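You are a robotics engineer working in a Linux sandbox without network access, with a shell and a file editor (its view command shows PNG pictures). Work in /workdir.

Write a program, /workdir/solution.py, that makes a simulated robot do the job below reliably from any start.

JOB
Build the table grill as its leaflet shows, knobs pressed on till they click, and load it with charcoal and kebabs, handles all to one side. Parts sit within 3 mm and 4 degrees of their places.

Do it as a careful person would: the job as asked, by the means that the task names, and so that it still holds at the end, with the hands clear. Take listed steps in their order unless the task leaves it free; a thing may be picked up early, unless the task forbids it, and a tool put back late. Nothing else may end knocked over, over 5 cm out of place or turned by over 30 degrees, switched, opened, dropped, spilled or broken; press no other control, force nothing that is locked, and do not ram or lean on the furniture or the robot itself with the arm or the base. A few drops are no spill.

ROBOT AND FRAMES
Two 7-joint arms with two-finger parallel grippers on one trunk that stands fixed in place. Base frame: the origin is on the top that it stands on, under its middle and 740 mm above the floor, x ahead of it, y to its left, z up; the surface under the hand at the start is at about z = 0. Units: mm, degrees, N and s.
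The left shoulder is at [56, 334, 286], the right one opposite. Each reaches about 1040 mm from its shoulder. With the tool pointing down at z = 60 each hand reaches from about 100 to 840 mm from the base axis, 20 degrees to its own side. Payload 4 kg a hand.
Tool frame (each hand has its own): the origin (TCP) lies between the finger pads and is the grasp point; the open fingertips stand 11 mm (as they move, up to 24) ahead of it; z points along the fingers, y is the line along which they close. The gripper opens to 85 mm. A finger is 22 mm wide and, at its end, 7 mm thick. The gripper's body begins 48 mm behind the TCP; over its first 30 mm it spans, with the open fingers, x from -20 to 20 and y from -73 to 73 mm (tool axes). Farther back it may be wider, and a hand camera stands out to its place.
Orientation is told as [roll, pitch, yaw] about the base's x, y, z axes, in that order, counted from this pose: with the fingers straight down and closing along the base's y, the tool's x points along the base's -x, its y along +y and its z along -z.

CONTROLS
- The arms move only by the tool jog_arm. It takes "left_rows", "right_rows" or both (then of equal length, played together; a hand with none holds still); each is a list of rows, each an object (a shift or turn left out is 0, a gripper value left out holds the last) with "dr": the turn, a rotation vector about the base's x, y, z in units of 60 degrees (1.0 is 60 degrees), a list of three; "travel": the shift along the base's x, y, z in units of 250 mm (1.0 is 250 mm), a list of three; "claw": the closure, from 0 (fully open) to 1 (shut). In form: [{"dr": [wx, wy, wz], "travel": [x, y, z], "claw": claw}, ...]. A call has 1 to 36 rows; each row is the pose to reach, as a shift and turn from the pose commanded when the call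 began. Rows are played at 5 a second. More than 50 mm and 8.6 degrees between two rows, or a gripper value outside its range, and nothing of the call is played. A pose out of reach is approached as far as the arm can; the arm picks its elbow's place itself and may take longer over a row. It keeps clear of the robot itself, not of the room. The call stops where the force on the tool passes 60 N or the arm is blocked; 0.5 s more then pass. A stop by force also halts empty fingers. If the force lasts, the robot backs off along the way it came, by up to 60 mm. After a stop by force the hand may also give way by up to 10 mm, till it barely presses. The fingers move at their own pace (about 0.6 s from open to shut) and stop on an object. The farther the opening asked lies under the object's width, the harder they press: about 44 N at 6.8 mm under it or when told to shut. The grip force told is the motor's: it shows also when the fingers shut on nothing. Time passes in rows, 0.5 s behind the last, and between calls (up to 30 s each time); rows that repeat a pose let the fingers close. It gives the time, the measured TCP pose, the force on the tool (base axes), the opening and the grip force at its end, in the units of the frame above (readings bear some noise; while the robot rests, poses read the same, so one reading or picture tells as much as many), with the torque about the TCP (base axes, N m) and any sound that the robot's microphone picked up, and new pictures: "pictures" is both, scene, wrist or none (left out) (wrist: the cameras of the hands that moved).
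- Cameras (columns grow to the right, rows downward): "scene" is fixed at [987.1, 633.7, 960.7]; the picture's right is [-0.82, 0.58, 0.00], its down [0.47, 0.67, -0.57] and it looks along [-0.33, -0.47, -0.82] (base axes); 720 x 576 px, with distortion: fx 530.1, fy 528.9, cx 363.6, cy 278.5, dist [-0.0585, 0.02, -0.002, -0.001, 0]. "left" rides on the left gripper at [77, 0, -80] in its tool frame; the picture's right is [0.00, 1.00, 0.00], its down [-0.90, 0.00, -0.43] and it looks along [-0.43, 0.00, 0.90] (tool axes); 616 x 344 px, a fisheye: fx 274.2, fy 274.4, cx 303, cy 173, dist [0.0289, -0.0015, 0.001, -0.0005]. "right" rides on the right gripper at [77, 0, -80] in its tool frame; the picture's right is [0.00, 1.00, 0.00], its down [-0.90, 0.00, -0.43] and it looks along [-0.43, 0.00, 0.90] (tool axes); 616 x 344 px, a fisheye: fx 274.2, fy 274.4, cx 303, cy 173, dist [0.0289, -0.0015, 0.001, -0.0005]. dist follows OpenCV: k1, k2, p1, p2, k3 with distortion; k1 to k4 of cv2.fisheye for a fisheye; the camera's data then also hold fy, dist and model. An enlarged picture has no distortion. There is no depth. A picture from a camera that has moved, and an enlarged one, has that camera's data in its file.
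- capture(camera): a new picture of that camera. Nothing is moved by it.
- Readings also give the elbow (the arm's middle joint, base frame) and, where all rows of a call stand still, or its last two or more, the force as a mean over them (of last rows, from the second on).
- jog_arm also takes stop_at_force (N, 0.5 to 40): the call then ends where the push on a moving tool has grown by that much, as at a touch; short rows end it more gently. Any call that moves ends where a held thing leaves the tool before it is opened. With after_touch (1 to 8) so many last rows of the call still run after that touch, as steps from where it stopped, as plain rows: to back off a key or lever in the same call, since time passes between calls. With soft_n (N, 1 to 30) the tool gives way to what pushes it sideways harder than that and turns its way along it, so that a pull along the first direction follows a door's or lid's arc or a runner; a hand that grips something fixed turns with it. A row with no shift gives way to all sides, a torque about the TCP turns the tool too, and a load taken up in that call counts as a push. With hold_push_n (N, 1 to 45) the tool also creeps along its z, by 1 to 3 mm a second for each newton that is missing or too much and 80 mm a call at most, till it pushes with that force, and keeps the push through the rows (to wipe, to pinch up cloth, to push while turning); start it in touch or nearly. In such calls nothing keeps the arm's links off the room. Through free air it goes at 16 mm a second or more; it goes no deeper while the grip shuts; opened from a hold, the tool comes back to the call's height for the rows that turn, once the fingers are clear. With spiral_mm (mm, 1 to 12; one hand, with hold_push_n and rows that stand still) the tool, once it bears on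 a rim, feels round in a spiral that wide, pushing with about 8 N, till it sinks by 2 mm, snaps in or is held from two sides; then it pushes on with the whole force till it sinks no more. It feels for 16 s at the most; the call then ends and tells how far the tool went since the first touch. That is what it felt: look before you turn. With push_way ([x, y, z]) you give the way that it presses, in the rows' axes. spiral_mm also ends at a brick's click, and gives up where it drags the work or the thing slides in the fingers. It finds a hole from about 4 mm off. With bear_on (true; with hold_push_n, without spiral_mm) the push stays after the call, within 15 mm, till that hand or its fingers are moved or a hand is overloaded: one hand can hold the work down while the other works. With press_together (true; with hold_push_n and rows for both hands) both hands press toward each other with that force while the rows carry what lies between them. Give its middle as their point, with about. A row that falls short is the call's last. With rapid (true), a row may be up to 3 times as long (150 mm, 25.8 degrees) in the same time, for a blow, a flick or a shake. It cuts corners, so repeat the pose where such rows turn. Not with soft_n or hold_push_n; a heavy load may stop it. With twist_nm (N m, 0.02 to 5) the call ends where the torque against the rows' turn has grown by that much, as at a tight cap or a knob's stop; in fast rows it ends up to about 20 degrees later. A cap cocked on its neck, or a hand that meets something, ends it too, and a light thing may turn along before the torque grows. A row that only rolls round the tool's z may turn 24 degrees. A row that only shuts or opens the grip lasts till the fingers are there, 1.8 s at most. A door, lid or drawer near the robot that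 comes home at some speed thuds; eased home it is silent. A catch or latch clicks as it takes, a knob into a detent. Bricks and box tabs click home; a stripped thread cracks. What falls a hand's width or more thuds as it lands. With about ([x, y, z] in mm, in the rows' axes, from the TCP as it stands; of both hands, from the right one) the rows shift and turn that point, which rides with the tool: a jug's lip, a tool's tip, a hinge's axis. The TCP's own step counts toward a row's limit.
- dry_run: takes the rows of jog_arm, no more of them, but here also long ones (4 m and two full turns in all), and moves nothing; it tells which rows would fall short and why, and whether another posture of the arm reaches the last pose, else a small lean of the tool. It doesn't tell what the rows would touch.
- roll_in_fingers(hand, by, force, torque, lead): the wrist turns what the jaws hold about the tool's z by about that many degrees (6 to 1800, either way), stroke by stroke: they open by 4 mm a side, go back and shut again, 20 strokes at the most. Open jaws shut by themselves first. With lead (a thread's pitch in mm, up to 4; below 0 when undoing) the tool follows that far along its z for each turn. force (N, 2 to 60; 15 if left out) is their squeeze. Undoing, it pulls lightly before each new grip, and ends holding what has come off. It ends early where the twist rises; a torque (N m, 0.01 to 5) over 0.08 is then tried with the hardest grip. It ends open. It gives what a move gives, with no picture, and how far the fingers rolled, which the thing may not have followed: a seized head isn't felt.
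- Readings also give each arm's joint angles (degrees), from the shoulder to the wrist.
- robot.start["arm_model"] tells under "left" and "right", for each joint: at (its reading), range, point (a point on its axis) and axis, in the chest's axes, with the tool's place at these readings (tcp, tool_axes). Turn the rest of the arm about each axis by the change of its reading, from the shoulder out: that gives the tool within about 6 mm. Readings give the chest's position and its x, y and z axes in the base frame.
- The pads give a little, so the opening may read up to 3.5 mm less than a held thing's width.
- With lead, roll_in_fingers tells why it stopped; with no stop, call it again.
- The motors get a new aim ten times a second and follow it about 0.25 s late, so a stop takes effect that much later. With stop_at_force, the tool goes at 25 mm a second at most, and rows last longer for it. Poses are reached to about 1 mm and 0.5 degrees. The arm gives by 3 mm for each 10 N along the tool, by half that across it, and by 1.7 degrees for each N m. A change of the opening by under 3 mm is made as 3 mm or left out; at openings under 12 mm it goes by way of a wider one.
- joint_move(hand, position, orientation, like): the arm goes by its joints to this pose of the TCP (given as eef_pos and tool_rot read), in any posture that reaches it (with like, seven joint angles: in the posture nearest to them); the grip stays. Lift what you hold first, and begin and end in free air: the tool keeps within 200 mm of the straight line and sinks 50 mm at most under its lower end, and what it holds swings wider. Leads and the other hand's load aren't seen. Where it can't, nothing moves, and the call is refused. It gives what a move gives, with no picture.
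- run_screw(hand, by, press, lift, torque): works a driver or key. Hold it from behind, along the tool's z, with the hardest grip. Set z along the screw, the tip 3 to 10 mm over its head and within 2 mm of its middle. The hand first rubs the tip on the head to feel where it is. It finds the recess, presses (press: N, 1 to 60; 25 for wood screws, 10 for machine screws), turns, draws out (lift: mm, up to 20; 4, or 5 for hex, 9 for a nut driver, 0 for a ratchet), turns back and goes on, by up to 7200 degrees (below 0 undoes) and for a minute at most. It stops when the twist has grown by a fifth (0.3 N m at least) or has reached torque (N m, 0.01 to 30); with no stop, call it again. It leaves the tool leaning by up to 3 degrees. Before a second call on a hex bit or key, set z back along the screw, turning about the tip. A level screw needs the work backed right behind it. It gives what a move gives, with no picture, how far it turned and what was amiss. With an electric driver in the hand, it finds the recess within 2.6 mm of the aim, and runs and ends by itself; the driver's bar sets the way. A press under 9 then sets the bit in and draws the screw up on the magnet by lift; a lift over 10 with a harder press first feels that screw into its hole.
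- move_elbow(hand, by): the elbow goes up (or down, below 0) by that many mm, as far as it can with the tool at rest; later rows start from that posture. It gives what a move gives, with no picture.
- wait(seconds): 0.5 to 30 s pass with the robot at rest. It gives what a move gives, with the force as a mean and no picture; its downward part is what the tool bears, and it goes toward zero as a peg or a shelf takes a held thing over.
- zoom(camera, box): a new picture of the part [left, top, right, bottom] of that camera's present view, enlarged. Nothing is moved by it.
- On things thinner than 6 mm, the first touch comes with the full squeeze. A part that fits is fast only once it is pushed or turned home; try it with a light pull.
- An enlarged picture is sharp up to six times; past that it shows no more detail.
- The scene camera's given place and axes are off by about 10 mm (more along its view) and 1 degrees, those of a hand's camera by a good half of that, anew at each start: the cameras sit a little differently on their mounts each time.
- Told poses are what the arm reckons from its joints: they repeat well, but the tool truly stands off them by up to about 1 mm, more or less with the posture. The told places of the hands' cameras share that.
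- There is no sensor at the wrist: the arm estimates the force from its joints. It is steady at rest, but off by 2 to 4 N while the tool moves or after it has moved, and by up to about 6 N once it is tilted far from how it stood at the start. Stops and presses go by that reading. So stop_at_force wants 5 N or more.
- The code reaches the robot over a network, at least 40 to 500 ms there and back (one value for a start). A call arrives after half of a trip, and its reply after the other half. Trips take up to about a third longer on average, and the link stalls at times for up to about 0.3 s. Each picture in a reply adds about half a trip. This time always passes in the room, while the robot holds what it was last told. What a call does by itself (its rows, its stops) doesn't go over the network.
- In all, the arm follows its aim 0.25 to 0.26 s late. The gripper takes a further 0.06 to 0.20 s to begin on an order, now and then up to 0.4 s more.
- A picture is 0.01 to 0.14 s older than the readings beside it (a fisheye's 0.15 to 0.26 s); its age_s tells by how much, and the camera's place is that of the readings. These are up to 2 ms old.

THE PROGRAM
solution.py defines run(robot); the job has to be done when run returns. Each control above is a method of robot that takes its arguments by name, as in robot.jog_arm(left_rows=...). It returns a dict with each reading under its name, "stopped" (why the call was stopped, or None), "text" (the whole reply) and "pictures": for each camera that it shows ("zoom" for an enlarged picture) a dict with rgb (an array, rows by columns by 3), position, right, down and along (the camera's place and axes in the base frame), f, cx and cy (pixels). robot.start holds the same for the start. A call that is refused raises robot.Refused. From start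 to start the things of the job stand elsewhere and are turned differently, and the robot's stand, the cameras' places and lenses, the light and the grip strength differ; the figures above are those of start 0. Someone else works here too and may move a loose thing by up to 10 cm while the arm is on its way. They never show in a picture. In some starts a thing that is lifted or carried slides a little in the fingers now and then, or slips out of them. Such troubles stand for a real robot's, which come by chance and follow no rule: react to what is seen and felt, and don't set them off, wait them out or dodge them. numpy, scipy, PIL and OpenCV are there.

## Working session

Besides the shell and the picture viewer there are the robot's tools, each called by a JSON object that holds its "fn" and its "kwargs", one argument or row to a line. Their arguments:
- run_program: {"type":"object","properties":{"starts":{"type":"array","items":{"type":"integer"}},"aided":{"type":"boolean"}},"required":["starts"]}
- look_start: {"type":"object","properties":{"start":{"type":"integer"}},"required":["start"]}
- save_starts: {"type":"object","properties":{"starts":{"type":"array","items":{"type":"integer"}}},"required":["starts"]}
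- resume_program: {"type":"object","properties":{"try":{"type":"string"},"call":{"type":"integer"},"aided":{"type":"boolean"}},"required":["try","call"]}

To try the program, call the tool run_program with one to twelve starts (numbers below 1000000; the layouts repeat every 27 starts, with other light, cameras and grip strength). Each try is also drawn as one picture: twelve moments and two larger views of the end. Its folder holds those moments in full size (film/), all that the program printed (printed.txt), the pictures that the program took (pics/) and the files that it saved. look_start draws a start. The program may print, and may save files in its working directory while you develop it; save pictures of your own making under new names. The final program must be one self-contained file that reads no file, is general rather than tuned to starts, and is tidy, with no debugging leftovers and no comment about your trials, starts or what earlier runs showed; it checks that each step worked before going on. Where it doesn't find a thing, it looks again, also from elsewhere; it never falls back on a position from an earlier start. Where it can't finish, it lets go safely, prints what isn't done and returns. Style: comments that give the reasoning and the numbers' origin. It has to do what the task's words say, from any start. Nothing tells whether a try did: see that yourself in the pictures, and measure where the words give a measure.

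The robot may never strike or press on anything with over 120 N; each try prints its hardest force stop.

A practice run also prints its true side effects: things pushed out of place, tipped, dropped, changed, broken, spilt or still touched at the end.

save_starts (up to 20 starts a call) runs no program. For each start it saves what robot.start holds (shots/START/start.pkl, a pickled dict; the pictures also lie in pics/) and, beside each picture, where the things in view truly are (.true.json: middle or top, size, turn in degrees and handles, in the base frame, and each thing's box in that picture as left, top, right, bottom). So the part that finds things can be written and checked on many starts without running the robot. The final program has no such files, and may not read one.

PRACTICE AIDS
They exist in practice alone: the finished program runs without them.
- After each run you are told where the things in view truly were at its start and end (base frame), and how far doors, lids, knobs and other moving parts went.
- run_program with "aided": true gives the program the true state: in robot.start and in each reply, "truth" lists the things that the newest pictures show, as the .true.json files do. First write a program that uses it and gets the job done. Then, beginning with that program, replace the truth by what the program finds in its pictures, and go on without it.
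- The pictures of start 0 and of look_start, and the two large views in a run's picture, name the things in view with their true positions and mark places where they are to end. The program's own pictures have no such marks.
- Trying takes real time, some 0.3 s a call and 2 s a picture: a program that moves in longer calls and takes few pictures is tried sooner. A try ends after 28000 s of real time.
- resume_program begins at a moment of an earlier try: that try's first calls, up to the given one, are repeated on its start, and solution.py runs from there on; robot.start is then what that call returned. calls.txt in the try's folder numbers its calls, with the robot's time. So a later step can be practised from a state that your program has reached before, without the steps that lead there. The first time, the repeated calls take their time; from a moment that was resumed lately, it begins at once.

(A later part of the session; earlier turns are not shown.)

```bash
cd /workdir && ls && wc -l src/*.py && cat build.py
```

```text
ba0.py
ba1.py
build.py
calib.pkl
dev
dev.py
devfit.py
dv.py
ed.py
ev.sh
explib.py
last.py
lg.sh
mock.py
pics
press.py
resume.sh
runs
sheet.py
shots
solution.py
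src
src_v1
src_v2
src_v3
st.py
start0
t1.py
t10.py
t11.py
t12.py
t13.py
t14.py
t15.py
t16.py
t17.py
t18.py
t19.py
t2.py
t20.py
t21.py
t22.py
t23.py
t24.py
t25.py
t26.py
t27.py
t28.py
t29.py
t3.py
t30.py
t31.py
t32.py
t4.py
t40.py
t41.py
t42.py
t5.py
t50.py
t51.py
t52.py
t53.py
t54.py
t6.py
t60.py
t61.py
t62.py
t63.py
t64.py
t65.py
t66.py
t67.py
t68.py
t7.py
t70.py
t71.py
t72.py
t73.py
t74.py
t75.py
t76.py
t77.py
t8.py
t9.py
tab.py
tr.py
tri.py
tt.py
view
xs.py
   199 src/a_geometry.py
   228 src/b_vision.py
   137 src/c_models.py
   282 src/d_hand.py
    64 src/e_calibrate.py
   140 src/f_search.py
   225 src/g_bench.py
   311 src/h_survey.py
   190 src/i_plan.py
   320 src/j_job.py
  2096 total
import sys,glob
parts=sorted(glob.glob('src/*.py'))
if len(sys.argv)>1 and sys.argv[1]=='--only': 
    parts=[p for p in parts if p[4] in sys.argv[2]]; extra=sys.argv[3:]
else: extra=sys.argv[1:]
open('solution.py','w').write(''.join(open(p).read() for p in parts)+''.join('\n\n'+open(p).read() for p in extra))
```

```bash
cd /workdir && cat src/j_job.py
```

```text
# ----------------------------------------------------------------------------
# The job.
# ----------------------------------------------------------------------------
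PATIENCE = 10  # moves and troubles in a row that may pass with no further part seated


class Job:
    def __init__(self, robot):
        self.robot, self.bench = robot, Bench(robot)
        self.survey = Survey(self.bench)
        self.seats, self.steps = dict(SEATS), list(SEATS)  # the steps that are left
        self.in_work = None  # the part that was last reached for
        self.setbacks = 0  # since the last progress

    def free_seats(self, kind):
        return [s for s in self.seats[kind] if not any(p.seat is s for p in self.bench.parts)]

    # --- measuring ---
    def close_pictures(self, hand, part, place):
        """The hand's picture of a part and the grill round its place, and the scene camera's."""
        frame = self.bench.frame
        margin = 45 if part.kind == "briquette" else 25  # so that the nearest walls show
        x, y, z = part.corners(place).T
        near = box((x.min() - margin, x.max() + margin), (y.min() - margin, y.max() + margin), (z.min(), POST_TOP))
        return [self.bench.picture(hand, np.r_[part.corners(), apply(frame.pose, near)]),
                self.bench.picture(None, np.r_[part.corners(), frame.corners()])]

    def measure(self, pictures, part, shift, angle, hand=None):
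        """Fit a part and the frame together, as they stand in the first of some pictures.

        The part may be off by a shift and an angle, in the hand that holds it or else
        on the frame. False if it isn't there."""
        bench, frame = self.bench, self.bench.frame
        pivot = hand and hand.pose @ pose(z=15)  # the middle of where the pads press
        # Seen from above, the walls hide most of the frame, and their tops stand in for it.
        marks = [(frame, frame.shape)] + [(p, p.shape.above(60)) for p in bench.parts if p.seat is not None
                                          and "wall" in p.kind and part.kind in ("briquette", "kebab")]
        for spread in (1.0, 0.3):
            unknowns = Unknowns()
            frame_move = unknowns.add(np.array([2, 2, 0.6]) * spread, np.array([0.1, 0.1, 0.5]) * spread)
            part_move = unknowns.add(np.array(shift) * spread, np.array(angle) * spread)

            def on_frame(thing):
                within = inverse(frame.pose) @ thing.pose
                return lambda x: frame.pose @ frame_move(x) @ within

            def place(x, unmoved=on_frame(part)):
                return pivot @ part_move(x) @ inverse(pivot) @ part.pose if hand else unmoved(x) @ part_move(x)

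            sights = []
            for picture in pictures:
                error = unknowns.add(0 if picture is pictures[0] else 1.5, 0)
                sights.append(seen_by(picture, part.shape, place, bench.screens(part), error))
                sights += [seen_by(picture, shape, on_frame(mark), bench.screens(mark), error) for mark, shape in marks]
            fit = Fit(sights, unknowns.sigma, 3000)
            of_part = sights[::len(marks) + 1]
            if fit.support_of([s for s in sights if s not in of_part]) < 0.5:
                raise Trouble("the frame isn't where it was")
            if fit.support_of(of_part) < 0.5:
                return False
            part.pose = place(fit.x)
            bench.move_frame(frame.pose @ frame_move(fit.x))
        return True

    def measure_droop(self, pictures, hand):
        """The grate is heavy, and if it slides toward the fingertips it droops about them.
        Returns that angle, to the nearest 5 degrees."""
        part, tips = hand.load, hand.pose @ pose(z=tips_ahead(0))
        held, screens = inverse(tips) @ hand.pose @ inverse(part.grip.tool), self.bench.screens(part)

        def merit(T):
            return fit_part(Part(part.kind, T), pictures, screens, (3, 1, 2), (1.5, 2, 0.5), own_axes=True).merit()

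        poses = {a: tips @ turn(x=a * np.sign(held[1, 3])) @ pose(z=min(a, 6)) @ held for a in range(0, 26, 5)}
        angle, part.pose = max(poses.items(), key=lambda item: merit(item[1]))
        return angle

    def sits_in(self, part, place):
        """The job allows 3 mm and 4 degrees. Some of that is left for the measuring, unless
        seating the part anew hasn't helped. Its height is measured less well, and only tells
        whether it rests on something else."""
        share = 0.77 if self.setbacks < 4 else 0.95
        shift = (part.pose - place)[:3, 3]
        return np.hypot(*shift[:2]) < 3 * share and abs(shift[2]) < 4 and apart(part.pose, place)[1] < 4 * share

    def check(self, pictures, part):
        """Measure a part on the grill, and note the seat that it sits in. False if it isn't seen."""
        part.seat = None
        if not self.measure(pictures, part, (1.5, 1.5, 0.7), (0.8, 0.8, 2)):
            return False
        for seat, turned in itertools.product(self.free_seats(part.kind), turns(part.kind)):
            if self.sits_in(part, self.bench.frame.pose @ seat @ turned):
                part.seat = seat
        return True

    def review(self, kind):
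        """Check all parts of a kind that are on the grill, from three sides. For a knob
        only its click counts."""
        parts = [p for p in self.bench.all(kind) if self.bench.on_grill(p) and kind != "knob"]
        if parts:
            pictures, _ = self.bench.look_closely(parts, self.bench.frame)
            for part in parts:
                if not self.check(pictures, part):
                    self.in_work = part
                    raise Trouble(f"a {kind} isn't in its place")

    # --- picking ---
    def locate(self, hand, part):
        """Fit a part that lies before the hand. Returns how far its corners were off."""
        before, found = part.corners(), copy.copy(part)
        fit = fit_lying(found, [self.bench.picture(hand, before)], self.bench.screens(part), 4)
        if fit.count < 8:
            return 0.0  # hidden from here; the grip will tell
        if fit.support < 0.6 or fit.support_across() < 0.35:
            raise Trouble(f"a {part.kind} isn't where it was")
        part.pose = found.pose
        return np.linalg.norm(part.corners() - before, axis=1).max()

    def pick(self, hand, grip, part):
        opening = self.bench.opening(grip, part)
        self.bench.go(hand, backed(part.pose @ grip.tool, HOVER), opening)
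        # A part that is far off may have been caught on the move, and is looked at again.
        if not any(self.locate(hand, part) < 6 for _ in range(3)):
            raise Trouble(f"a {part.kind} doesn't lie still")
        at = part.pose @ grip.tool
        if not hand.play([backed(at, HOVER - 10), at, at], stop_at_force=TOUCH):
            raise Trouble(f"the fingers met something over a {part.kind}")
        if self.locate(hand, part) > 5:
            raise Trouble(f"a {part.kind} has moved from between the fingers")
        hand.set_gap(grip.shut)
        if not hand.grips(grip.width):
            hand.set_gap(opening)
            raise Trouble(f"the fingers missed a {part.kind}")
        part.home, part.grip = part.pose, grip
        hand.load, hand.hold, hand.sag = part, inverse(grip.tool), 35 if part.kind == "grate" else 7

    # --- placing ---
    def lower(self, hand, T):
        """Feel down to a pose with a part. Returns how far above it the hand came to rest."""
        hand.feel_down(raised(T, -1))
        if not hand.grips(hand.load.grip.width):
            raise Trouble(f"a {hand.load.kind} has slipped out of the fingers")
        return hand.pose[2, 3] - T[2, 3]

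    def let_go(self, hand, rise):
        grip, hand.load = hand.load.grip, None
        hand.set_gap(grip.parting)
        if not hand.travel([backed(hand.pose, rise)]):
            raise Trouble("the hand didn't come free")

    def set_down(self, hand, place):
        part, at = hand.load, place @ inverse(hand.hold)
        self.bench.go(hand, raised(at, HOVER))
        self.lower(hand, at)
        self.let_go(hand, HOVER)
        part.pose = place

    def lower_onto_seat(self, hand, place, rise, aside, slack):
        """Aim a held part at its place, or a little aside of it, and lower it. False if it
        stops short by more than the slack."""
        bench, part = self.bench, hand.load
        bench.go(hand, raised(bench.frame.pose @ place @ inverse(hand.hold), rise))
        pictures = self.close_pictures(hand, part, place)
        droop = self.measure_droop(pictures, hand) if part.kind == "grate" else 0
        # The pads fix a part across them; along them it can slide and swivel.
        if not any(self.measure(pictures, part, (3 * k, 0.4 + droop / 10, 3 * k), (1 + droop / 5, 4 * k, 0.7), hand)
                   for k in (1, 3)):
            raise Trouble(f"a {part.kind} is no longer in the fingers as it was")
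        hand.hold = inverse(hand.pose) @ part.pose
        at = bench.frame.pose @ place @ inverse(hand.hold)
        at = shifted(at, aside[0] * np.cross(at[:3, 1], -UP) + aside[1] * at[:3, 1])
        hand.travel([raised(at, rise - 5)])
        # A part that is stopped by a mouth's edge often slips in with that stop, so it is lowered twice.
        # A drooping one wouldn't bear another lift; it is left where it rests, and checked there.
        return any(self.lower(hand, at) < (20 if droop else slack) for _ in range(2))

    def press_home(self, hand, knob):
        """Press a knob till it clicks, with the shut fingertips; in the grip it would slide."""
        hand.set_gap(0)
        room, (lean, yaw) = self.bench.room(hand, knob), lean_and_yaw(hand.pose)
        for share in (0, 0.25, 0.5, 0.75, 1):  # as upright as the reach and the room allow
            T = tool_at((0, 0, 0), yaw, share * lean)
            tips = apply(T, np.vstack(pads(0)))
            lowest = tips[tips[:, 2] < tips[:, 2].min() + 1].mean(0)
            at = shifted(T, apply(knob.pose, (0, 0, KNOB_HEIGHT)) - lowest)
            if hand.strain(raised(at, 30)) < 0.6 and room.clearance(at, 0) > 10:
                break
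        for push in (35, 45, 45):  # a push fit takes up to 45 N
            hand.travel([raised(at, 20), raised(at, 8)])
            hand.play([raised(at, -6)], stop_at_force=TOUCH)
            # The arm spreads under the push. Unless the tool gives way to that, the
            # knob is pushed sideways too, and jams on its pin.
            hand.play([hand.aim] * 8, hold_push_n=push, push_way=[0, 0, -1], soft_n=3)
            hand.travel([raised(hand.pose, HOVER)])
            if "snap" in hand.heard:
                return
        raise Trouble("a knob doesn't click")

    def seat(self, hand, seat, place):
        bench, part, hand.heard = self.bench, hand.load, ""
        # The aim is least sure along the tool's x, which the hand's camera sees foreshortened.
        for tries, aside in enumerate(((0, 0), (1.1, 0), (-1.1, 0), (0, 0), (0, 1), (0, -1))):
            # A part that misses is caught 8 mm or more too high; only pan and grate can rest on something
            # lower. Heights are measured to 3 mm, so after three tries the check has the last word.
            slack = 2.8 if part.kind in ("pan", "grate") and tries < 3 else 6.5
            if self.lower_onto_seat(hand, place, clear_of_grill(part.kind, seat), aside, slack):
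                break
        else:
            raise Trouble(f"a {part.kind} doesn't go into its place")
        self.let_go(hand, 30 if part.kind == "knob" else HOVER)
        part.pose = bench.frame.pose @ place
        if part.kind == "knob":
            self.press_home(hand, part)
            part.seat = seat
        elif not self.check(self.close_pictures(hand, part, place), part) or part.seat is None:
            self.review(part.kind)

    # --- the steps ---
    def choose_handle_side(self, planner, kebabs):
        """The handles may point to either side; take the one that the arms manage better."""
        self.seats["kebab"] = min(([seat @ pose(yaw=yaw) for seat in SEATS["kebab"]] for yaw in (0, 180)),
                                  key=lambda seats: sum(m.cost if m else 20 for m in planner.direct(kebabs, seats)))

    def move_one(self, kind):
        """Bring a loose part of a kind to a seat, or nearer to that."""
        bench, planner = self.bench, Planner(self.bench, kind)
        loose = [p for p in bench.all(kind) if p.seat is None]
        if not loose:
            raise Trouble(f"a {kind} isn't to be seen")
        if kind == "kebab" and len(self.free_seats(kind)) == len(NOTCHES):
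            self.choose_handle_side(planner, loose)
        # A part that lies astray on the grill would be in the others' way, so it comes first.
        loose, seats = [p for p in loose if bench.on_grill(p)][:1] or loose, self.free_seats(kind)
        # The hardest seat gets the first choice of parts.
        direct = max(filter(None, planner.direct(loose, seats)), key=lambda m: m.cost, default=None)
        move = direct or planner.by_way_of_table(loose, seats[0])
        if move is None:
            self.in_work = loose[0]  # it may have been seen wrongly
            raise Trouble(f"no hand can bring a {kind} to its place")
        part = self.in_work = move.pick.item
        part.pose, place = part.pose @ move.pick.turned, move.place.item @ move.place.turned
        try:
            self.pick(move.hand, move.grip, part)
            if direct:
                self.seat(move.hand, move.place.item, place)
            else:
                self.set_down(move.hand, place)
        except Trouble:
            bench.failed.append(move.hand.pose)
            raise

    def free_hands(self):
        """Put back what is still held, and lift the hands over all that may have fallen."""
        for hand in self.bench.hands:
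            part = hand.load
            if part and hand.grips(part.grip.width):
                hand.sag = np.ptp(part.shape.box, 0).max() / 3  # it may have swivelled
                self.set_down(hand, part.home)
            elif part:
                hand.load, part.pose = None, part.home
            hand.travel([hand.drawn_in(raised(hand.aim, max(0, 190 - hand.aim[2, 3])))])

    def recover(self):
        kind = self.steps[0]
        self.free_hands()
        self.survey.look_again(self.in_work, kind, self.free_seats(kind))
        self.in_work = None
        if any(p.seat is None and self.bench.on_grill(p) for p in self.bench.all(kind)):
            self.review(kind)

    def advance(self):
        kind = self.steps[0]
        if self.free_seats(kind):
            self.move_one(kind)
        else:
            if kind in ("briquette", "kebab"):  # they lie loose, so one may have shifted another
                self.review(kind)
            if not self.free_seats(kind):
                self.steps.pop(0)

    def work(self):
        progress, lost = 0, False
        while self.steps and self.setbacks < PATIENCE:
            self.setbacks += 1
            try:
                if not self.survey.done:
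                    self.survey.first_look()
                elif lost:
                    self.recover()
                lost = False
                self.advance()
            except (Trouble, self.robot.Refused) as trouble:
                print("Trouble:", str(trouble).split(";")[0])
                lost = True
            reached = sum(p.seat is not None for p in self.bench.parts) + len(SEATS) - len(self.steps)
            if reached > progress:
                progress, self.setbacks, self.bench.failed = reached, 0, []

    def withdraw(self):
        """End with the hands empty and clear. A part that can't be put back is lowered where it is."""
        for _ in range(3):
            try:
                self.free_hands()
                return self.bench.park(*self.bench.hands)
            except (Trouble, self.robot.Refused):
                for hand in filter(lambda h: h.load, self.bench.hands):
                    hand.feel_down(raised(hand.pose, -hand.load.corners()[:, 2].min()))
                    hand.set_gap(hand.load.grip.parting)


def run(robot):
    job = Job(robot)
    try:
        job.work()
    finally:
        job.withdraw()
        print("Not done: " + ", ".join(f"{len(job.free_seats(kind))} x {kind}" for kind in job.steps)
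              if job.steps else "The grill is built and loaded.")
```

```bash
cd /workdir && cat src/a_geometry.py src/b_vision.py src/c_models.py
```

```text
import copy
import functools
import itertools

import cv2
import numpy as np
from scipy.ndimage import map_coordinates
from scipy.spatial import ConvexHull
from scipy.spatial.transform import Rotation

# ----------------------------------------------------------------------------
# Poses are 4 x 4 matrices; lengths are in mm and angles in degrees.
# ----------------------------------------------------------------------------
UP, LEVEL = np.array([0.0, 0.0, 1.0]), np.array([1.0, 1.0, 0.0])


def pose(x=0.0, y=0.0, z=0.0, yaw=0.0):
    c, s = np.cos(np.radians(yaw)), np.sin(np.radians(yaw))
    return np.array([[c, -s, 0, x], [s, c, 0, y], [0, 0, 1, z], [0, 0, 0, 1.0]])


def from_axes(axes, origin=(0, 0, 0)):
    T = np.eye(4)
    T[:3, :3], T[:3, 3] = axes, origin
    return T


def twist(v):
    """The pose of a shift v[:3] and a rotation vector v[3:]."""
    return from_axes(cv2.Rodrigues(np.radians(np.array(v[3:6], float)))[0], v[:3])


def turn(x=0.0, y=0.0, z=0.0):
    return twist([0, 0, 0, x, y, z])


inverse = np.linalg.inv  # a mere transpose would let rounding errors grow with each update


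def apply(T, points):
    return np.asarray(points, float) @ T[:3, :3].T + T[:3, 3]


def shifted(T, by):
    return pose(*by) @ T


def rotation_vector(R):
    return Rotation.from_matrix(R[:3, :3]).as_rotvec(degrees=True)


def yaw_of(T):
    return np.degrees(np.arctan2(T[1, 0], T[0, 0]))


def tilt_of(T):
    """How far a pose's z axis is from the vertical, either way up."""
    return np.degrees(np.arccos(np.clip(abs(T[2, 2]), 0, 1)))


def wrap(angle, period=360.0):
    return (angle + period / 2) % period - period / 2


def unit(v):
    return v / np.maximum(np.linalg.norm(v, axis=-1, keepdims=True), 1e-9)


def difference(A, B):
    """The twist, in A's own axes, that leads from pose A to pose B."""
    D = inverse(A) @ B
    return np.r_[D[:3, 3], rotation_vector(D)]


def apart(A, B):
    """Distance and angle between two poses."""
    return np.linalg.norm(A[:3, 3] - B[:3, 3]), np.linalg.norm(rotation_vector(A @ inverse(B)))


# ----------------------------------------------------------------------------
# Shapes are unions of convex solids, each given by its corner points.
# ----------------------------------------------------------------------------
def box(xs, ys, zs):
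    return np.array(list(itertools.product(xs, ys, zs)), float)


def lathe(profile, centre=(0, 0), sides=24):
    """A solid of revolution about z, from (radius, z) pairs."""
    a = np.linspace(0, 2 * np.pi, sides, endpoint=False)
    return np.array([(centre[0] + r * np.cos(t), centre[1] + r * np.sin(t), z)
                     for r, z in profile for t in a])


def bounding_box(corners):
    return box(*zip(corners.min(0), corners.max(0)))


class Solids:
    """Convex solids for line-of-sight and clearance tests. Each is a stack of
    half-spaces, with a ball round it that spares most points the full test."""

    def __init__(self, parts=()):
        self.parts = list(parts)

    @staticmethod
    def of(solids):
        parts = []
        for corners in solids:
            middle = (corners.min(0) + corners.max(0)) / 2
            planes = np.unique(ConvexHull(corners).equations.round(6), axis=0)
            parts.append((planes, middle, np.linalg.norm(corners - middle, axis=1).max()))
        return Solids(parts)

    def at(self, T):
        back = inverse(T)
        return Solids((planes @ back, apply(T, middle), radius) for planes, middle, radius in self.parts)

    def grown(self, by):
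        return Solids((planes - [0, 0, 0, by], middle, radius + 2 * by) for planes, middle, radius in self.parts)

    def __add__(self, other):
        return Solids(self.parts + other.parts)

    def hide(self, points, eye):
        """Which points have a solid between them and the eye."""
        hidden = np.zeros(len(points), bool)
        lengths, rays = np.linalg.norm(eye - points, axis=1), unit(eye - points)
        for planes, middle, radius in self.parts:
            away = eye - middle
            near = np.flatnonzero((rays @ away) ** 2 > away @ away - radius ** 2)
            if len(near):
                height = points[near] @ planes[:, :3].T + planes[:, 3] + 0.02
                slope = rays[near] @ planes[:, :3].T
                t = -height / np.where(np.abs(slope) < 1e-9, 1e-9, slope)
                enter = np.where(slope < -1e-9, t, -np.inf).max(1)
                leave = np.where(slope >= -1e-9, t, np.inf).min(1)
                # A ray begins 0.3 mm off its point, so that a face doesn't hide its own edge.
                hidden[near] |= np.maximum(enter, 0.3) < np.minimum(leave, lengths[near])
        return hidden

    def distance(self, points, most=60.0):
        """A lower bound of each point's distance from the solids; negative inside."""
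        best = np.full(len(points), most)
        low, high = points.min(0), points.max(0)
        for planes, middle, radius in self.parts:
            if np.linalg.norm(middle - np.clip(middle, low, high)) < radius + most:
                best = np.minimum(best, (planes[:, :3] @ points.T + planes[:, 3:]).max(0))
        return best


class Shape(Solids):
    """Solids with sample points along their edges, as a camera would see them. Marks
    are lines on a face, each given by its two ends and the face's normal."""

    def __init__(self, solids, step=4.0, keep=None, marks=()):
        super().__init__(Solids.of(solids).parts)
        self.corners = np.vstack(solids)
        self.box = bounding_box(self.corners)
        self.middle = self.box.mean(0)
        boxes = [bounding_box(s) if len(s) > 8 else s for s in solids]  # for quick tests of clearance
        self.bulk, self.bulk_corners = Solids.of(boxes), np.vstack(boxes)
        rows = []
        for i, corners in enumerate(solids):
            edges = np.array(list(self._edge_samples(ConvexHull(corners), step)))
            others = Solids(self.parts[:i] + self.parts[i + 1:])
            rows.append(edges[others.distance(edges[:, 0]) > 0.05])  # seams don't show
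        rows = np.vstack(rows)
        if keep is not None:
            rows = rows[keep(rows[:, 0], rows[:, 1])]
        # Facets of a round surface meet at under 20 degrees and show only in outline.
        self.creased = np.r_[np.sum(rows[:, 2] * rows[:, 3], 1) < np.cos(np.radians(20)), np.ones(len(marks), bool)]
        rows = np.array([*rows, *(((p + q) / 2, unit(q - p), normal, normal) for p, q, normal in marks)])
        self.points, self.tangents, self.face_a, self.face_b = rows.transpose(1, 0, 2)

    @staticmethod
    def _edge_samples(hull, step):
        for a, neighbours in enumerate(hull.neighbors):
            for k, b in enumerate(neighbours):
                na, nb = hull.equations[a, :3], hull.equations[b, :3]
                if a < b and na @ nb < 0.9999:
                    p, q = hull.points[np.delete(hull.simplices[a], k)]
                    n = max(1, int(np.linalg.norm(q - p) / step))
                    for t in (np.arange(n) + 0.5) / n:
                        yield p + t * (q - p), unit(q - p), na, nb

    def above(self, height):
        """The same shape with only its edges above a height."""
        top, rows = copy.copy(self), self.points[:, 2] > height
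        for name in ("points", "tangents", "face_a", "face_b", "creased"):
            setattr(top, name, getattr(self, name)[rows])
        return top

    def edges_from(self, eye):
        """Indices of the edge samples in view of the eye, and which of them are outline."""
        rays = eye - self.points
        a, b = np.sum(rays * self.face_a, 1) > 0, np.sum(rays * self.face_b, 1) > 0
        seen = np.flatnonzero((a != b) | (a & b & self.creased))
        seen = seen[~self.hide(self.points[seen], eye)]
        return seen, (a != b)[seen]


# ----------------------------------------------------------------------------
# Pictures, and the fit of a shape's edges to them.
# ----------------------------------------------------------------------------
class Picture:
    """A picture, the camera that took it, and the robot's solids at that moment.

    A camera's frame has x to the right, y down and z along the view."""

    def __init__(self, data, camera, robot=Solids()):
        self.smooth = cv2.GaussianBlur(np.asarray(data["rgb"], np.float32), (0, 0), 0.8)
        self.size = np.array(self.smooth.shape[1::-1])
        self.focal = np.array([data["f"], data.get("fy", data["f"])])
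        self.centre = np.array([data["cx"], data["cy"]])
        self.model, self.dist = data.get("model"), data.get("dist")
        self.told = from_axes(np.c_[data["right"], data["down"], data["along"]], data["position"])
        self.camera, self.robot = camera, robot

    @property
    def pose(self):
        return shifted(self.told @ self.camera.correction, self.camera.offset)

    def pixels(self, local):
        """Pixels of points given in the camera's frame (OpenCV's lens models)."""
        xy = local[..., :2] / np.maximum(local[..., 2:], 1e-3)
        r2 = np.maximum(np.sum(xy * xy, -1, keepdims=True), 1e-12)
        k = self.dist
        if self.model == "fisheye":
            t = np.arctan(np.sqrt(r2))
            xy = xy * t * np.polyval([*k[::-1], 1], t * t) / np.sqrt(r2)
        elif self.model == "radial":
            r2 = np.minimum(r2, 4)
            xy = (xy * np.polyval([k[4], k[1], k[0], 1], r2) + r2 * [k[3], k[2]]
                  + 2 * xy * (xy @ [k[3], k[2]])[..., None])
        return self.centre + self.focal * xy

    def project(self, points):
        return self.pixels(apply(inverse(self.pose), points))

    def holds(self, pixels, margin=0):
        return np.all((pixels >= margin) & (pixels <= self.size - 1 - margin), -1)

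    def sample(self, pixels, image=None):
        pixels = pixels.astype(np.float32)
        return cv2.remap(self.smooth if image is None else image, pixels[..., 0], pixels[..., 1],
                         cv2.INTER_LINEAR, borderMode=cv2.BORDER_REPLICATE)

    def edge_strength(self, pixels, normals, reach):
        """Colour change across each edge sample, from -reach to reach pixels.

        It is taken relative to the brightness there, so that it is alike in dim
        and bright light and on black parts."""
        across = np.arange(-reach - 1, reach + 2)[None, :, None] * normals[:, None]
        along = normals[:, None, ::-1] * [1, -1]
        strip = sum(self.sample(pixels[:, None] + across + s * along) for s in (-2, 0, 2)) / 3
        change = np.sqrt(np.mean((strip[:, 2:] - strip[:, :-2]) ** 2, -1))
        return change / (np.maximum(strip[:, 2:], strip[:, :-2]).mean(-1) + 40)


class Sight:
    """One shape in one picture. place(x) is its pose in the camera's frame for the
    unknowns x; screens are solids in that frame which may hide it."""

    FAINT, CLEAR = 0.03, 0.14  # edge strengths: the picture's grain, and a sure edge

    def __init__(self, picture, shape, place, screens=Solids()):
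        self.picture, self.shape, self.place, self.screens = picture, shape, place, screens

    def measure(self, x, sigma, most_reach):
        """Look across the edges as placed by x, as far as the spread sigma of x asks for."""
        picture, T = self.picture, self.place(x)
        seen, outline = self.shape.edges_from(inverse(T)[:3, 3])
        points = self.shape.points[seen]
        local = apply(T, points)
        pixels = picture.pixels(local)
        ahead = picture.pixels(apply(T, points + self.shape.tangents[seen])) - pixels
        # An edge seen end-on has no direction in the picture.
        foreshortening = np.linalg.norm(ahead, axis=1) * np.abs(local[:, 2]) / picture.focal[0]
        ok = picture.holds(pixels, 4) & (local[:, 2] > 20) & (foreshortening > 0.15)
        ok &= ~self.screens.hide(local, np.zeros(3))
        self.index, self.outline, self.pixels = seen[ok], outline[ok], pixels[ok]
        if not ok.any():
            return False
        points, self.normals = points[ok], unit(ahead[ok])[:, ::-1] * [1, -1]
        # The shapes are good to about 0.5 mm, and an edge is found to about a pixel.
        self.tolerance = np.hypot(1.3, 0.5 * picture.focal[0] / local[ok, 2:])
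        self.slopes = np.zeros((len(points), len(x)))
        for k in np.flatnonzero(sigma):
            moved = self.place(x + 0.01 * np.eye(len(x))[k])
            if not np.array_equal(moved, T):
                step = picture.pixels(apply(moved, points)) - self.pixels
                self.slopes[:, k] = np.sum(step * self.normals, 1) / 0.01
        spread = np.percentile(np.linalg.norm(self.slopes * sigma, axis=1), 80)
        self.reach, self.width = int(np.clip(2.5 * spread, 5, most_reach)), np.clip(spread / 5, 1.5, 8)
        s = picture.edge_strength(self.pixels, self.normals, self.reach + 1)
        left, mid, right = s[:, :-2], s[:, 1:-1], s[:, 2:]
        # Peaks of the strength, placed between pixels by a parabola. A faint peak
        # beside a strong one is mostly the ringing of the camera's sharpening.
        beside = cv2.dilate(s, np.ones((1, 9), np.uint8))[:, 1:-1]
        peak = (mid >= left) & (mid > right) & (mid > 0.25 * beside)
        self.peaks = peak * np.clip((mid - self.FAINT) / (self.CLEAR - self.FAINT), 0, 1) ** 0.5
        self.offsets = np.arange(-self.reach, self.reach + 1) + np.clip(
            0.5 * (right - left) / np.maximum(2 * mid - left - right, 1e-6), -0.5, 0.5)
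        return True

    def score(self, steps):
        """How many samples would lie on a peak, for each of many steps of the unknowns."""
        o = np.arange(-self.reach, self.reach + 1)
        near = np.exp(-0.5 * ((o[:, None] - o[None]) / self.width) ** 2).astype(np.float32)
        table = np.minimum(self.peaks.astype(np.float32) @ near, 1)
        table = np.pad(table - table.mean(1, keepdims=True), ((0, 0), (1, 1)))
        columns = (np.clip(np.rint(some @ self.slopes.T) + self.reach + 1, 0, table.shape[1] - 1)
                   for some in np.array_split(steps, 10))  # in lots, to spare memory
        return np.concatenate([table[np.arange(len(table)), c.astype(int)].sum(1) for c in columns])

    def match(self, step, width):
        """Each sample's offset to the peaks near it after a step, and the weight of that."""
        miss = self.offsets - (self.slopes @ step)[:, None]
        near = self.peaks * np.exp(-0.5 * (miss / width) ** 2)
        total = near.sum(1)
        return (near * miss).sum(1) / (total + 1e-9), np.minimum(total, 1)


class Unknowns:
    """Pose corrections that are fitted together. Each is a twist with a prior spread."""

    def __init__(self):
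        self.sigma = []

    def add(self, shift, angle):
        part = slice(len(self.sigma), len(self.sigma) + 6)
        self.sigma += [*np.broadcast_to(shift, 3), *np.broadcast_to(angle, 3)]
        return lambda x: twist(x[part])


class Fit:
    """The unknowns x, each with a prior spread sigma about 0, that lay the sights' edges
    on the pictures. A random search over the prior comes first, so that a parallel edge
    near by doesn't trap the least squares that follow."""

    def __init__(self, sights, sigma, tries=1500):
        sigma = np.array(sigma, float)
        self.x, self.support, self.count = np.zeros(len(sigma)), 0.0, 0
        self.prior = np.diag(np.maximum(sigma, 1e-6) ** -2)
        self.sights = [s for s in sights if s.measure(self.x, sigma, 60)]
        if not self.sights:
            return
        self.x = self._search(sigma, tries)
        for width in (2.0, 1.2):
            self.sights = [s for s in sights if s.measure(self.x, sigma, 6)]
            step = self._settle(0 * self.x, self.sights, width)[1]
            self.x = self.x + step
        for sight in self.sights:
            sight.hits = sight.match(step, sight.tolerance)[1] > 0.25
        self.count = sum(s.outline.sum() for s in self.sights)
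        self.support = self.support_of(self.sights)

    def support_of(self, sights):
        """The share of these sights' outline samples that lie on an edge."""
        hits = [s.hits[s.outline] for s in sights if s in self.sights]
        return sum(h.sum() for h in hits) / max(sum(map(len, hits)), 1)

    def merit(self):
        """The samples that lie on an edge, less those that don't; it tells rival poses apart."""
        return sum(2 * s.hits.sum() - len(s.hits) for s in self.sights)

    def support_across(self):
        """The same for the edges that run across a shape. They alone tell where it is lengthwise."""
        hits = [s.hits[np.abs(s.shape.tangents[s.index, 0]) < 0.5] for s in self.sights]
        return (sum(h.sum() for h in hits) + 3) / (sum(map(len, hits)) + 3)  # a few prove nothing

    def _search(self, sigma, tries):
        rng = np.random.default_rng(0)
        steps = rng.normal(size=(tries, len(sigma))) * sigma * rng.uniform(0.2, 1.2, (tries, 1))
        steps[0] = 0
        scores = {sight: sight.score(steps) for sight in self.sights}

        def best(sights, count, *more):
            starts = [*steps[np.argsort(-sum(scores[s] for s in sights))[:count]], *more]
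            return max((self._settle(step, sights) for step in starts), key=lambda result: result[0])

        # One random step seldom suits all pictures and bodies at once. So each body in
        # each picture also finds its own best step, and these are weighed together.
        groups, H, g = {}, self.prior, 0.0
        for sight in self.sights:
            groups.setdefault((sight.picture, sight.slopes.any(0).tobytes()), []).append(sight)
        for group in groups.values():
            _, step, weights = best(group, 4)
            H, g = H + weights, g + weights @ step
        return best(self.sights, 5, np.linalg.solve(H, g))[1]

    def _settle(self, step, sights, first_width=None):
        """Least squares on ever nearer peaks. Gives a score, the step, and the weights behind it."""
        for shrink in (1.5, 1, 1, 0.7, 0.5, 0.35, 0.25, 0.25):
            H, g, score = 0 * self.prior, -self.prior @ (self.x + step), 0.0
            for sight in sights:
                width = max(1.0, (first_width or sight.width) * shrink)
                miss, weight = sight.match(step, width)
                # Neighbouring samples err alike, so each counts as good to 2 widths only.
                H += sight.slopes.T @ (sight.slopes * weight[:, None]) / (2 * width) ** 2
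                g += sight.slopes.T @ (weight * miss) / (2 * width) ** 2
                score += weight.sum()
            step = step + np.linalg.solve(H + self.prior, g)
        return score, step, H


class Camera:
    """One of the robot's cameras, with what its told pose is off by: a correction in
    its own frame, and the offset of the arm that carries it."""

    def __init__(self, robot, name):
        self.robot, self.name = robot, name
        self.correction, self.offset = np.eye(4), np.zeros(3)
        self.mount = None  # its told pose in the tool's frame, if it rides on a hand
        self.lens = Picture(robot.start["pictures"][name], self)

    def take(self, told, points=None):
        """The whole view, or an enlargement of the points if they are in it."""
        if points is not None:
            local = apply(inverse(told @ self.correction), points)
            pixels = self.lens.pixels(local)
            low = np.clip(pixels.min(0) - 8, 0, self.lens.size)
            high = np.clip(pixels.max(0) + 8, 0, self.lens.size)
            if (high - low).min() > 8:
                reply = self.robot.zoom(camera=self.name, box=[*map(float, low), *map(float, high)])
                return Picture(reply["pictures"]["zoom"], self)
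        return Picture(self.robot.capture(camera=self.name)["pictures"][self.name], self)


# ----------------------------------------------------------------------------
# The parts, as measured in enlarged pictures. A part's frame has its origin
# under its middle, x along its length and z up.
# ----------------------------------------------------------------------------
def four_ways(*solids):
    return [s * [sx, sy, 1] for s in solids for sx in (-1, 1) for sy in (-1, 1)]


def rim(half_length, half_width, thick, zs):
    long = box((-half_length, half_length), (half_width - thick, half_width), zs)
    short = box((half_length - thick, half_length), (-half_width, half_width), zs)
    return [long, long * [1, -1, 1], short, short * [-1, 1, 1]]


def rounded_box(xs, ys, zs, bevel):
    spans = np.array([xs, ys, zs], float)
    return np.vstack([box(*(spans + np.outer(np.arange(3) != k, [bevel, -bevel]))) for k in range(3)])


def prism(outline, axis, ends):
    """An outline in the plane across an axis, drawn out along that axis."""
    return np.vstack([np.insert(np.array(outline, float), axis, e, 1) for e in ends])


PLATE_TOP, POST_TOP, PIN_TOP, KNOB_HEIGHT = 18.0, 109.0, 120.0, 18.0
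PIN_X, PIN_Y = 125.0, 65.0  # the walls' middle planes cross at the pins
WALL_HEIGHT, NOTCH_DEPTH, NOTCHES = 90.0, 12.0, (-75.0, -25.0, 25.0, 75.0)


def frame_shape():
    parts = [box((119, 132), (59, 72), (PLATE_TOP, POST_TOP)),
             lathe([(3, POST_TOP), (3, PIN_TOP - 1), (2, PIN_TOP)], (PIN_X, PIN_Y), 20)]
    for side in (-1, 1):
        # A slot is 4.3 mm wide, with a mouth of 8.5 mm, between cheeks 8 mm long.
        cheek = np.array([(6, PLATE_TOP), (2.15, PLATE_TOP), (2.15, POST_TOP - 2),
                          (4.25, POST_TOP), (6, POST_TOP)]) * [side, 1]
        parts += [prism(cheek + [PIN_Y, 0], 0, (111, 119)), prism(cheek + [PIN_X, 0], 1, (51, 59))]
    rails = [box((-80.5, 80.5), (50.4, 53.4), (PLATE_TOP, 21)),
             box((114.2, 117.2), (-30.3, 30.3), (PLATE_TOP, 21))]
    plate = box((-137, 137), (-77, 77), (16, PLATE_TOP))
    return Shape([plate, *rails, *(r * [-1, -1, 1] for r in rails), *four_ways(*parts)])


def off_corners(points, _):
    """The corners of pan and grate are round, unlike the boxes that stand for them."""
    return (np.abs(points[:, 0]) < 105) | (np.abs(points[:, 1]) < 41)


def wall_shape(length, notches):
    """A plate 3 mm thick; a notch is 16 mm wide at its top and 6 mm at its foot."""
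    half, low = length / 2, WALL_HEIGHT - NOTCH_DEPTH if notches else WALL_HEIGHT
    outlines = [[(-half, 0), (half, 0), (half, low), (-half, low)]]
    if notches:
        lefts = [(-half, -half)] + [(n + 3, n + 8) for n in notches]
        rights = [(n - 3, n - 8) for n in notches] + [(half, half)]
        outlines += [[(a, low), (b, WALL_HEIGHT), (d, WALL_HEIGHT), (c, low)]
                     for (a, b), (c, d) in zip(lefts, rights)]
    return Shape([prism(o, 1, (-1.5, 1.5)) for o in outlines], 1.5,
                 lambda p, t: (np.abs(t[:, 1]) > 0.5) | (np.round(p @ [1, 0, 1] / 1.5) % 2 == 0))


def kebab_shape():
    """The handle is at +x; the meat is centred on the origin, the skewer 12 mm up."""
    profile = [(4, -49.5), (9.8, -44), (12.2, -37.5), (12.2, 37.5), (9.8, 44), (4, 49.5)]
    shape = Shape([rounded_box((79, 126.5), (-7, 7), (6, 18), 1.2),
                   box((-87.5, 79), (-1.5, 1.5), (11.2, 12.8)),
                   lathe(profile)[:, [2, 0, 1]] + [0, 0, 12]], 3.0)
    shape.creased[:] = False  # all is rounded or thin, so only outlines show
    return shape


def knob_shape():
    """The chamfer and the hole for the pin tell its top from its bottom."""
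    hole = lathe([(3.3, 0)], sides=20)
    return Shape([lathe([(12.5, 0), (12.5, 16.15), (10.65, KNOB_HEIGHT)], sides=32)],
                 marks=[(p, q, -UP) for p, q in zip(hole, np.roll(hole, 1, 0))])


KNOB_ON_SIDE = pose(z=12.5) @ turn(y=90) @ pose(z=-KNOB_HEIGHT / 2)
KNOB_ON_TOP = pose(z=KNOB_HEIGHT) @ turn(y=180)
HEXAGON = [(16.5 * np.cos(a), 14.3 + 16.5 * np.sin(a)) for a in np.radians(range(0, 360, 60))]
BRIQUETTE_ON_END = pose(z=27) @ turn(y=90) @ pose(z=-14.3)
SHAPES = {
    "frame": frame_shape(),
    "pan": Shape(rim(112, 48, 1.6, (0, 20)) + [box((-112, 112), (-48, 48), (0, 1.6))], keep=off_corners),
    "grate": Shape(rim(112, 48, 3, (6, 26)) + [box((-112, 112), (-48, 48), (6, 10.5))], keep=off_corners),
    "long wall": wall_shape(235, NOTCHES),
    "short wall": wall_shape(116, ()),
    "knob": knob_shape(),
    "briquette": Shape([prism(HEXAGON, 0, (-27, 27))], 2.0),
    "kebab": kebab_shape(),
    "rack": Shape([box((-85, 85), (-83, 83), (0, 10)), box((-60, 60), (-72, 72), (10, 24))], 20.0),
    "tray": Shape(rim(115, 115, 5, (0, 10)) + [box((-115, 115), (-115, 115), (0, 3))], 20.0),
    # An A3 sheet leans at 60 degrees on a wedge. Its origin is the middle of its foot.
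    "leaflet": Shape([prism([(0, 0), (-148.5, 257), (-148.5, 0)], 1, (-210, 210))], 8.0,
                     lambda p, t: p @ [257, 0, 148.5] > -100),
}

# ----------------------------------------------------------------------------
# The gripper, in the tool's frame.
# ----------------------------------------------------------------------------
DOWN = np.diag([-1.0, 1.0, -1.0, 1.0])  # the tool at roll, pitch and yaw 0
FULL_GAP, PAD_THICK, PAD_HALF = 85.0, 6.6, 11.0
# The hand camera as drawn: at [77, 0, -80], leaning 25.5 degrees toward the fingers.
MOUNT = pose(77, 0, -80) @ turn(y=-25.5) @ turn(z=90)


def tips_ahead(gap):
    """How far the fingertips stand ahead of the TCP; they swing out as they close."""
    return np.interp(gap, (0, 17, 34, 47, 59, 72, 85), (24.2, 24.2, 23.5, 21.9, 19.6, 16.1, 11.4))


def pads(gap):
    tip, r = tips_ahead(gap), 4.9
    arc = [(PAD_HALF - r + r * np.cos(a), tip - r + r * np.sin(a)) for a in np.radians(range(0, 91, 15))]
    outline = [(s * x, z) for x, z in arc + [(PAD_HALF, tip - 37.2)] for s in (-1, 1)]
    return [prism(outline, 1, (s * gap / 2, s * (gap / 2 + PAD_THICK))) for s in (-1, 1)]


@functools.lru_cache(maxsize=None)
def gripper(gap):
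    """The gripper's envelope at a whole number of mm of opening, from side views of it."""
    tip, half = tips_ahead(gap), gap / 2
    knuckle_y = np.interp(gap, (0, 25, 58, 85), (61, 64, 69, 73))
    knuckle_z = np.interp(gap, (0, 25, 58, 85), (-61, -68, -76, -85))
    finger = [box((-8, 8), (half + PAD_THICK, half + 12), (tip - 38, tip - 6)),
              prism([(half + 2, tip - 37), (half + 18, tip - 37), (half + 31, tip - 46),
                     (knuckle_y, knuckle_z), (knuckle_y - 5, knuckle_z - 8), (42, -90), (8, -80)], 0, (-19.5, 19.5))]
    body = [box((-19, 19), (-42, 42), (-100, -48)), lathe([(40, -150), (40, -98)], sides=8),
            box((-55, -33), (-17, 17), (-119, -81)), box((35, 80), (-47, 47), (-165, -135))]
    return Shape(pads(gap) + finger + [f * [1, -1, 1] for f in finger] + body, 6.0)


# The hand camera's own housing can touch things, but never stands in its view.
CAMERA_HOUSING = Shape([box((62, 98), (-15, 15), (-115, -76))], 6.0)
```

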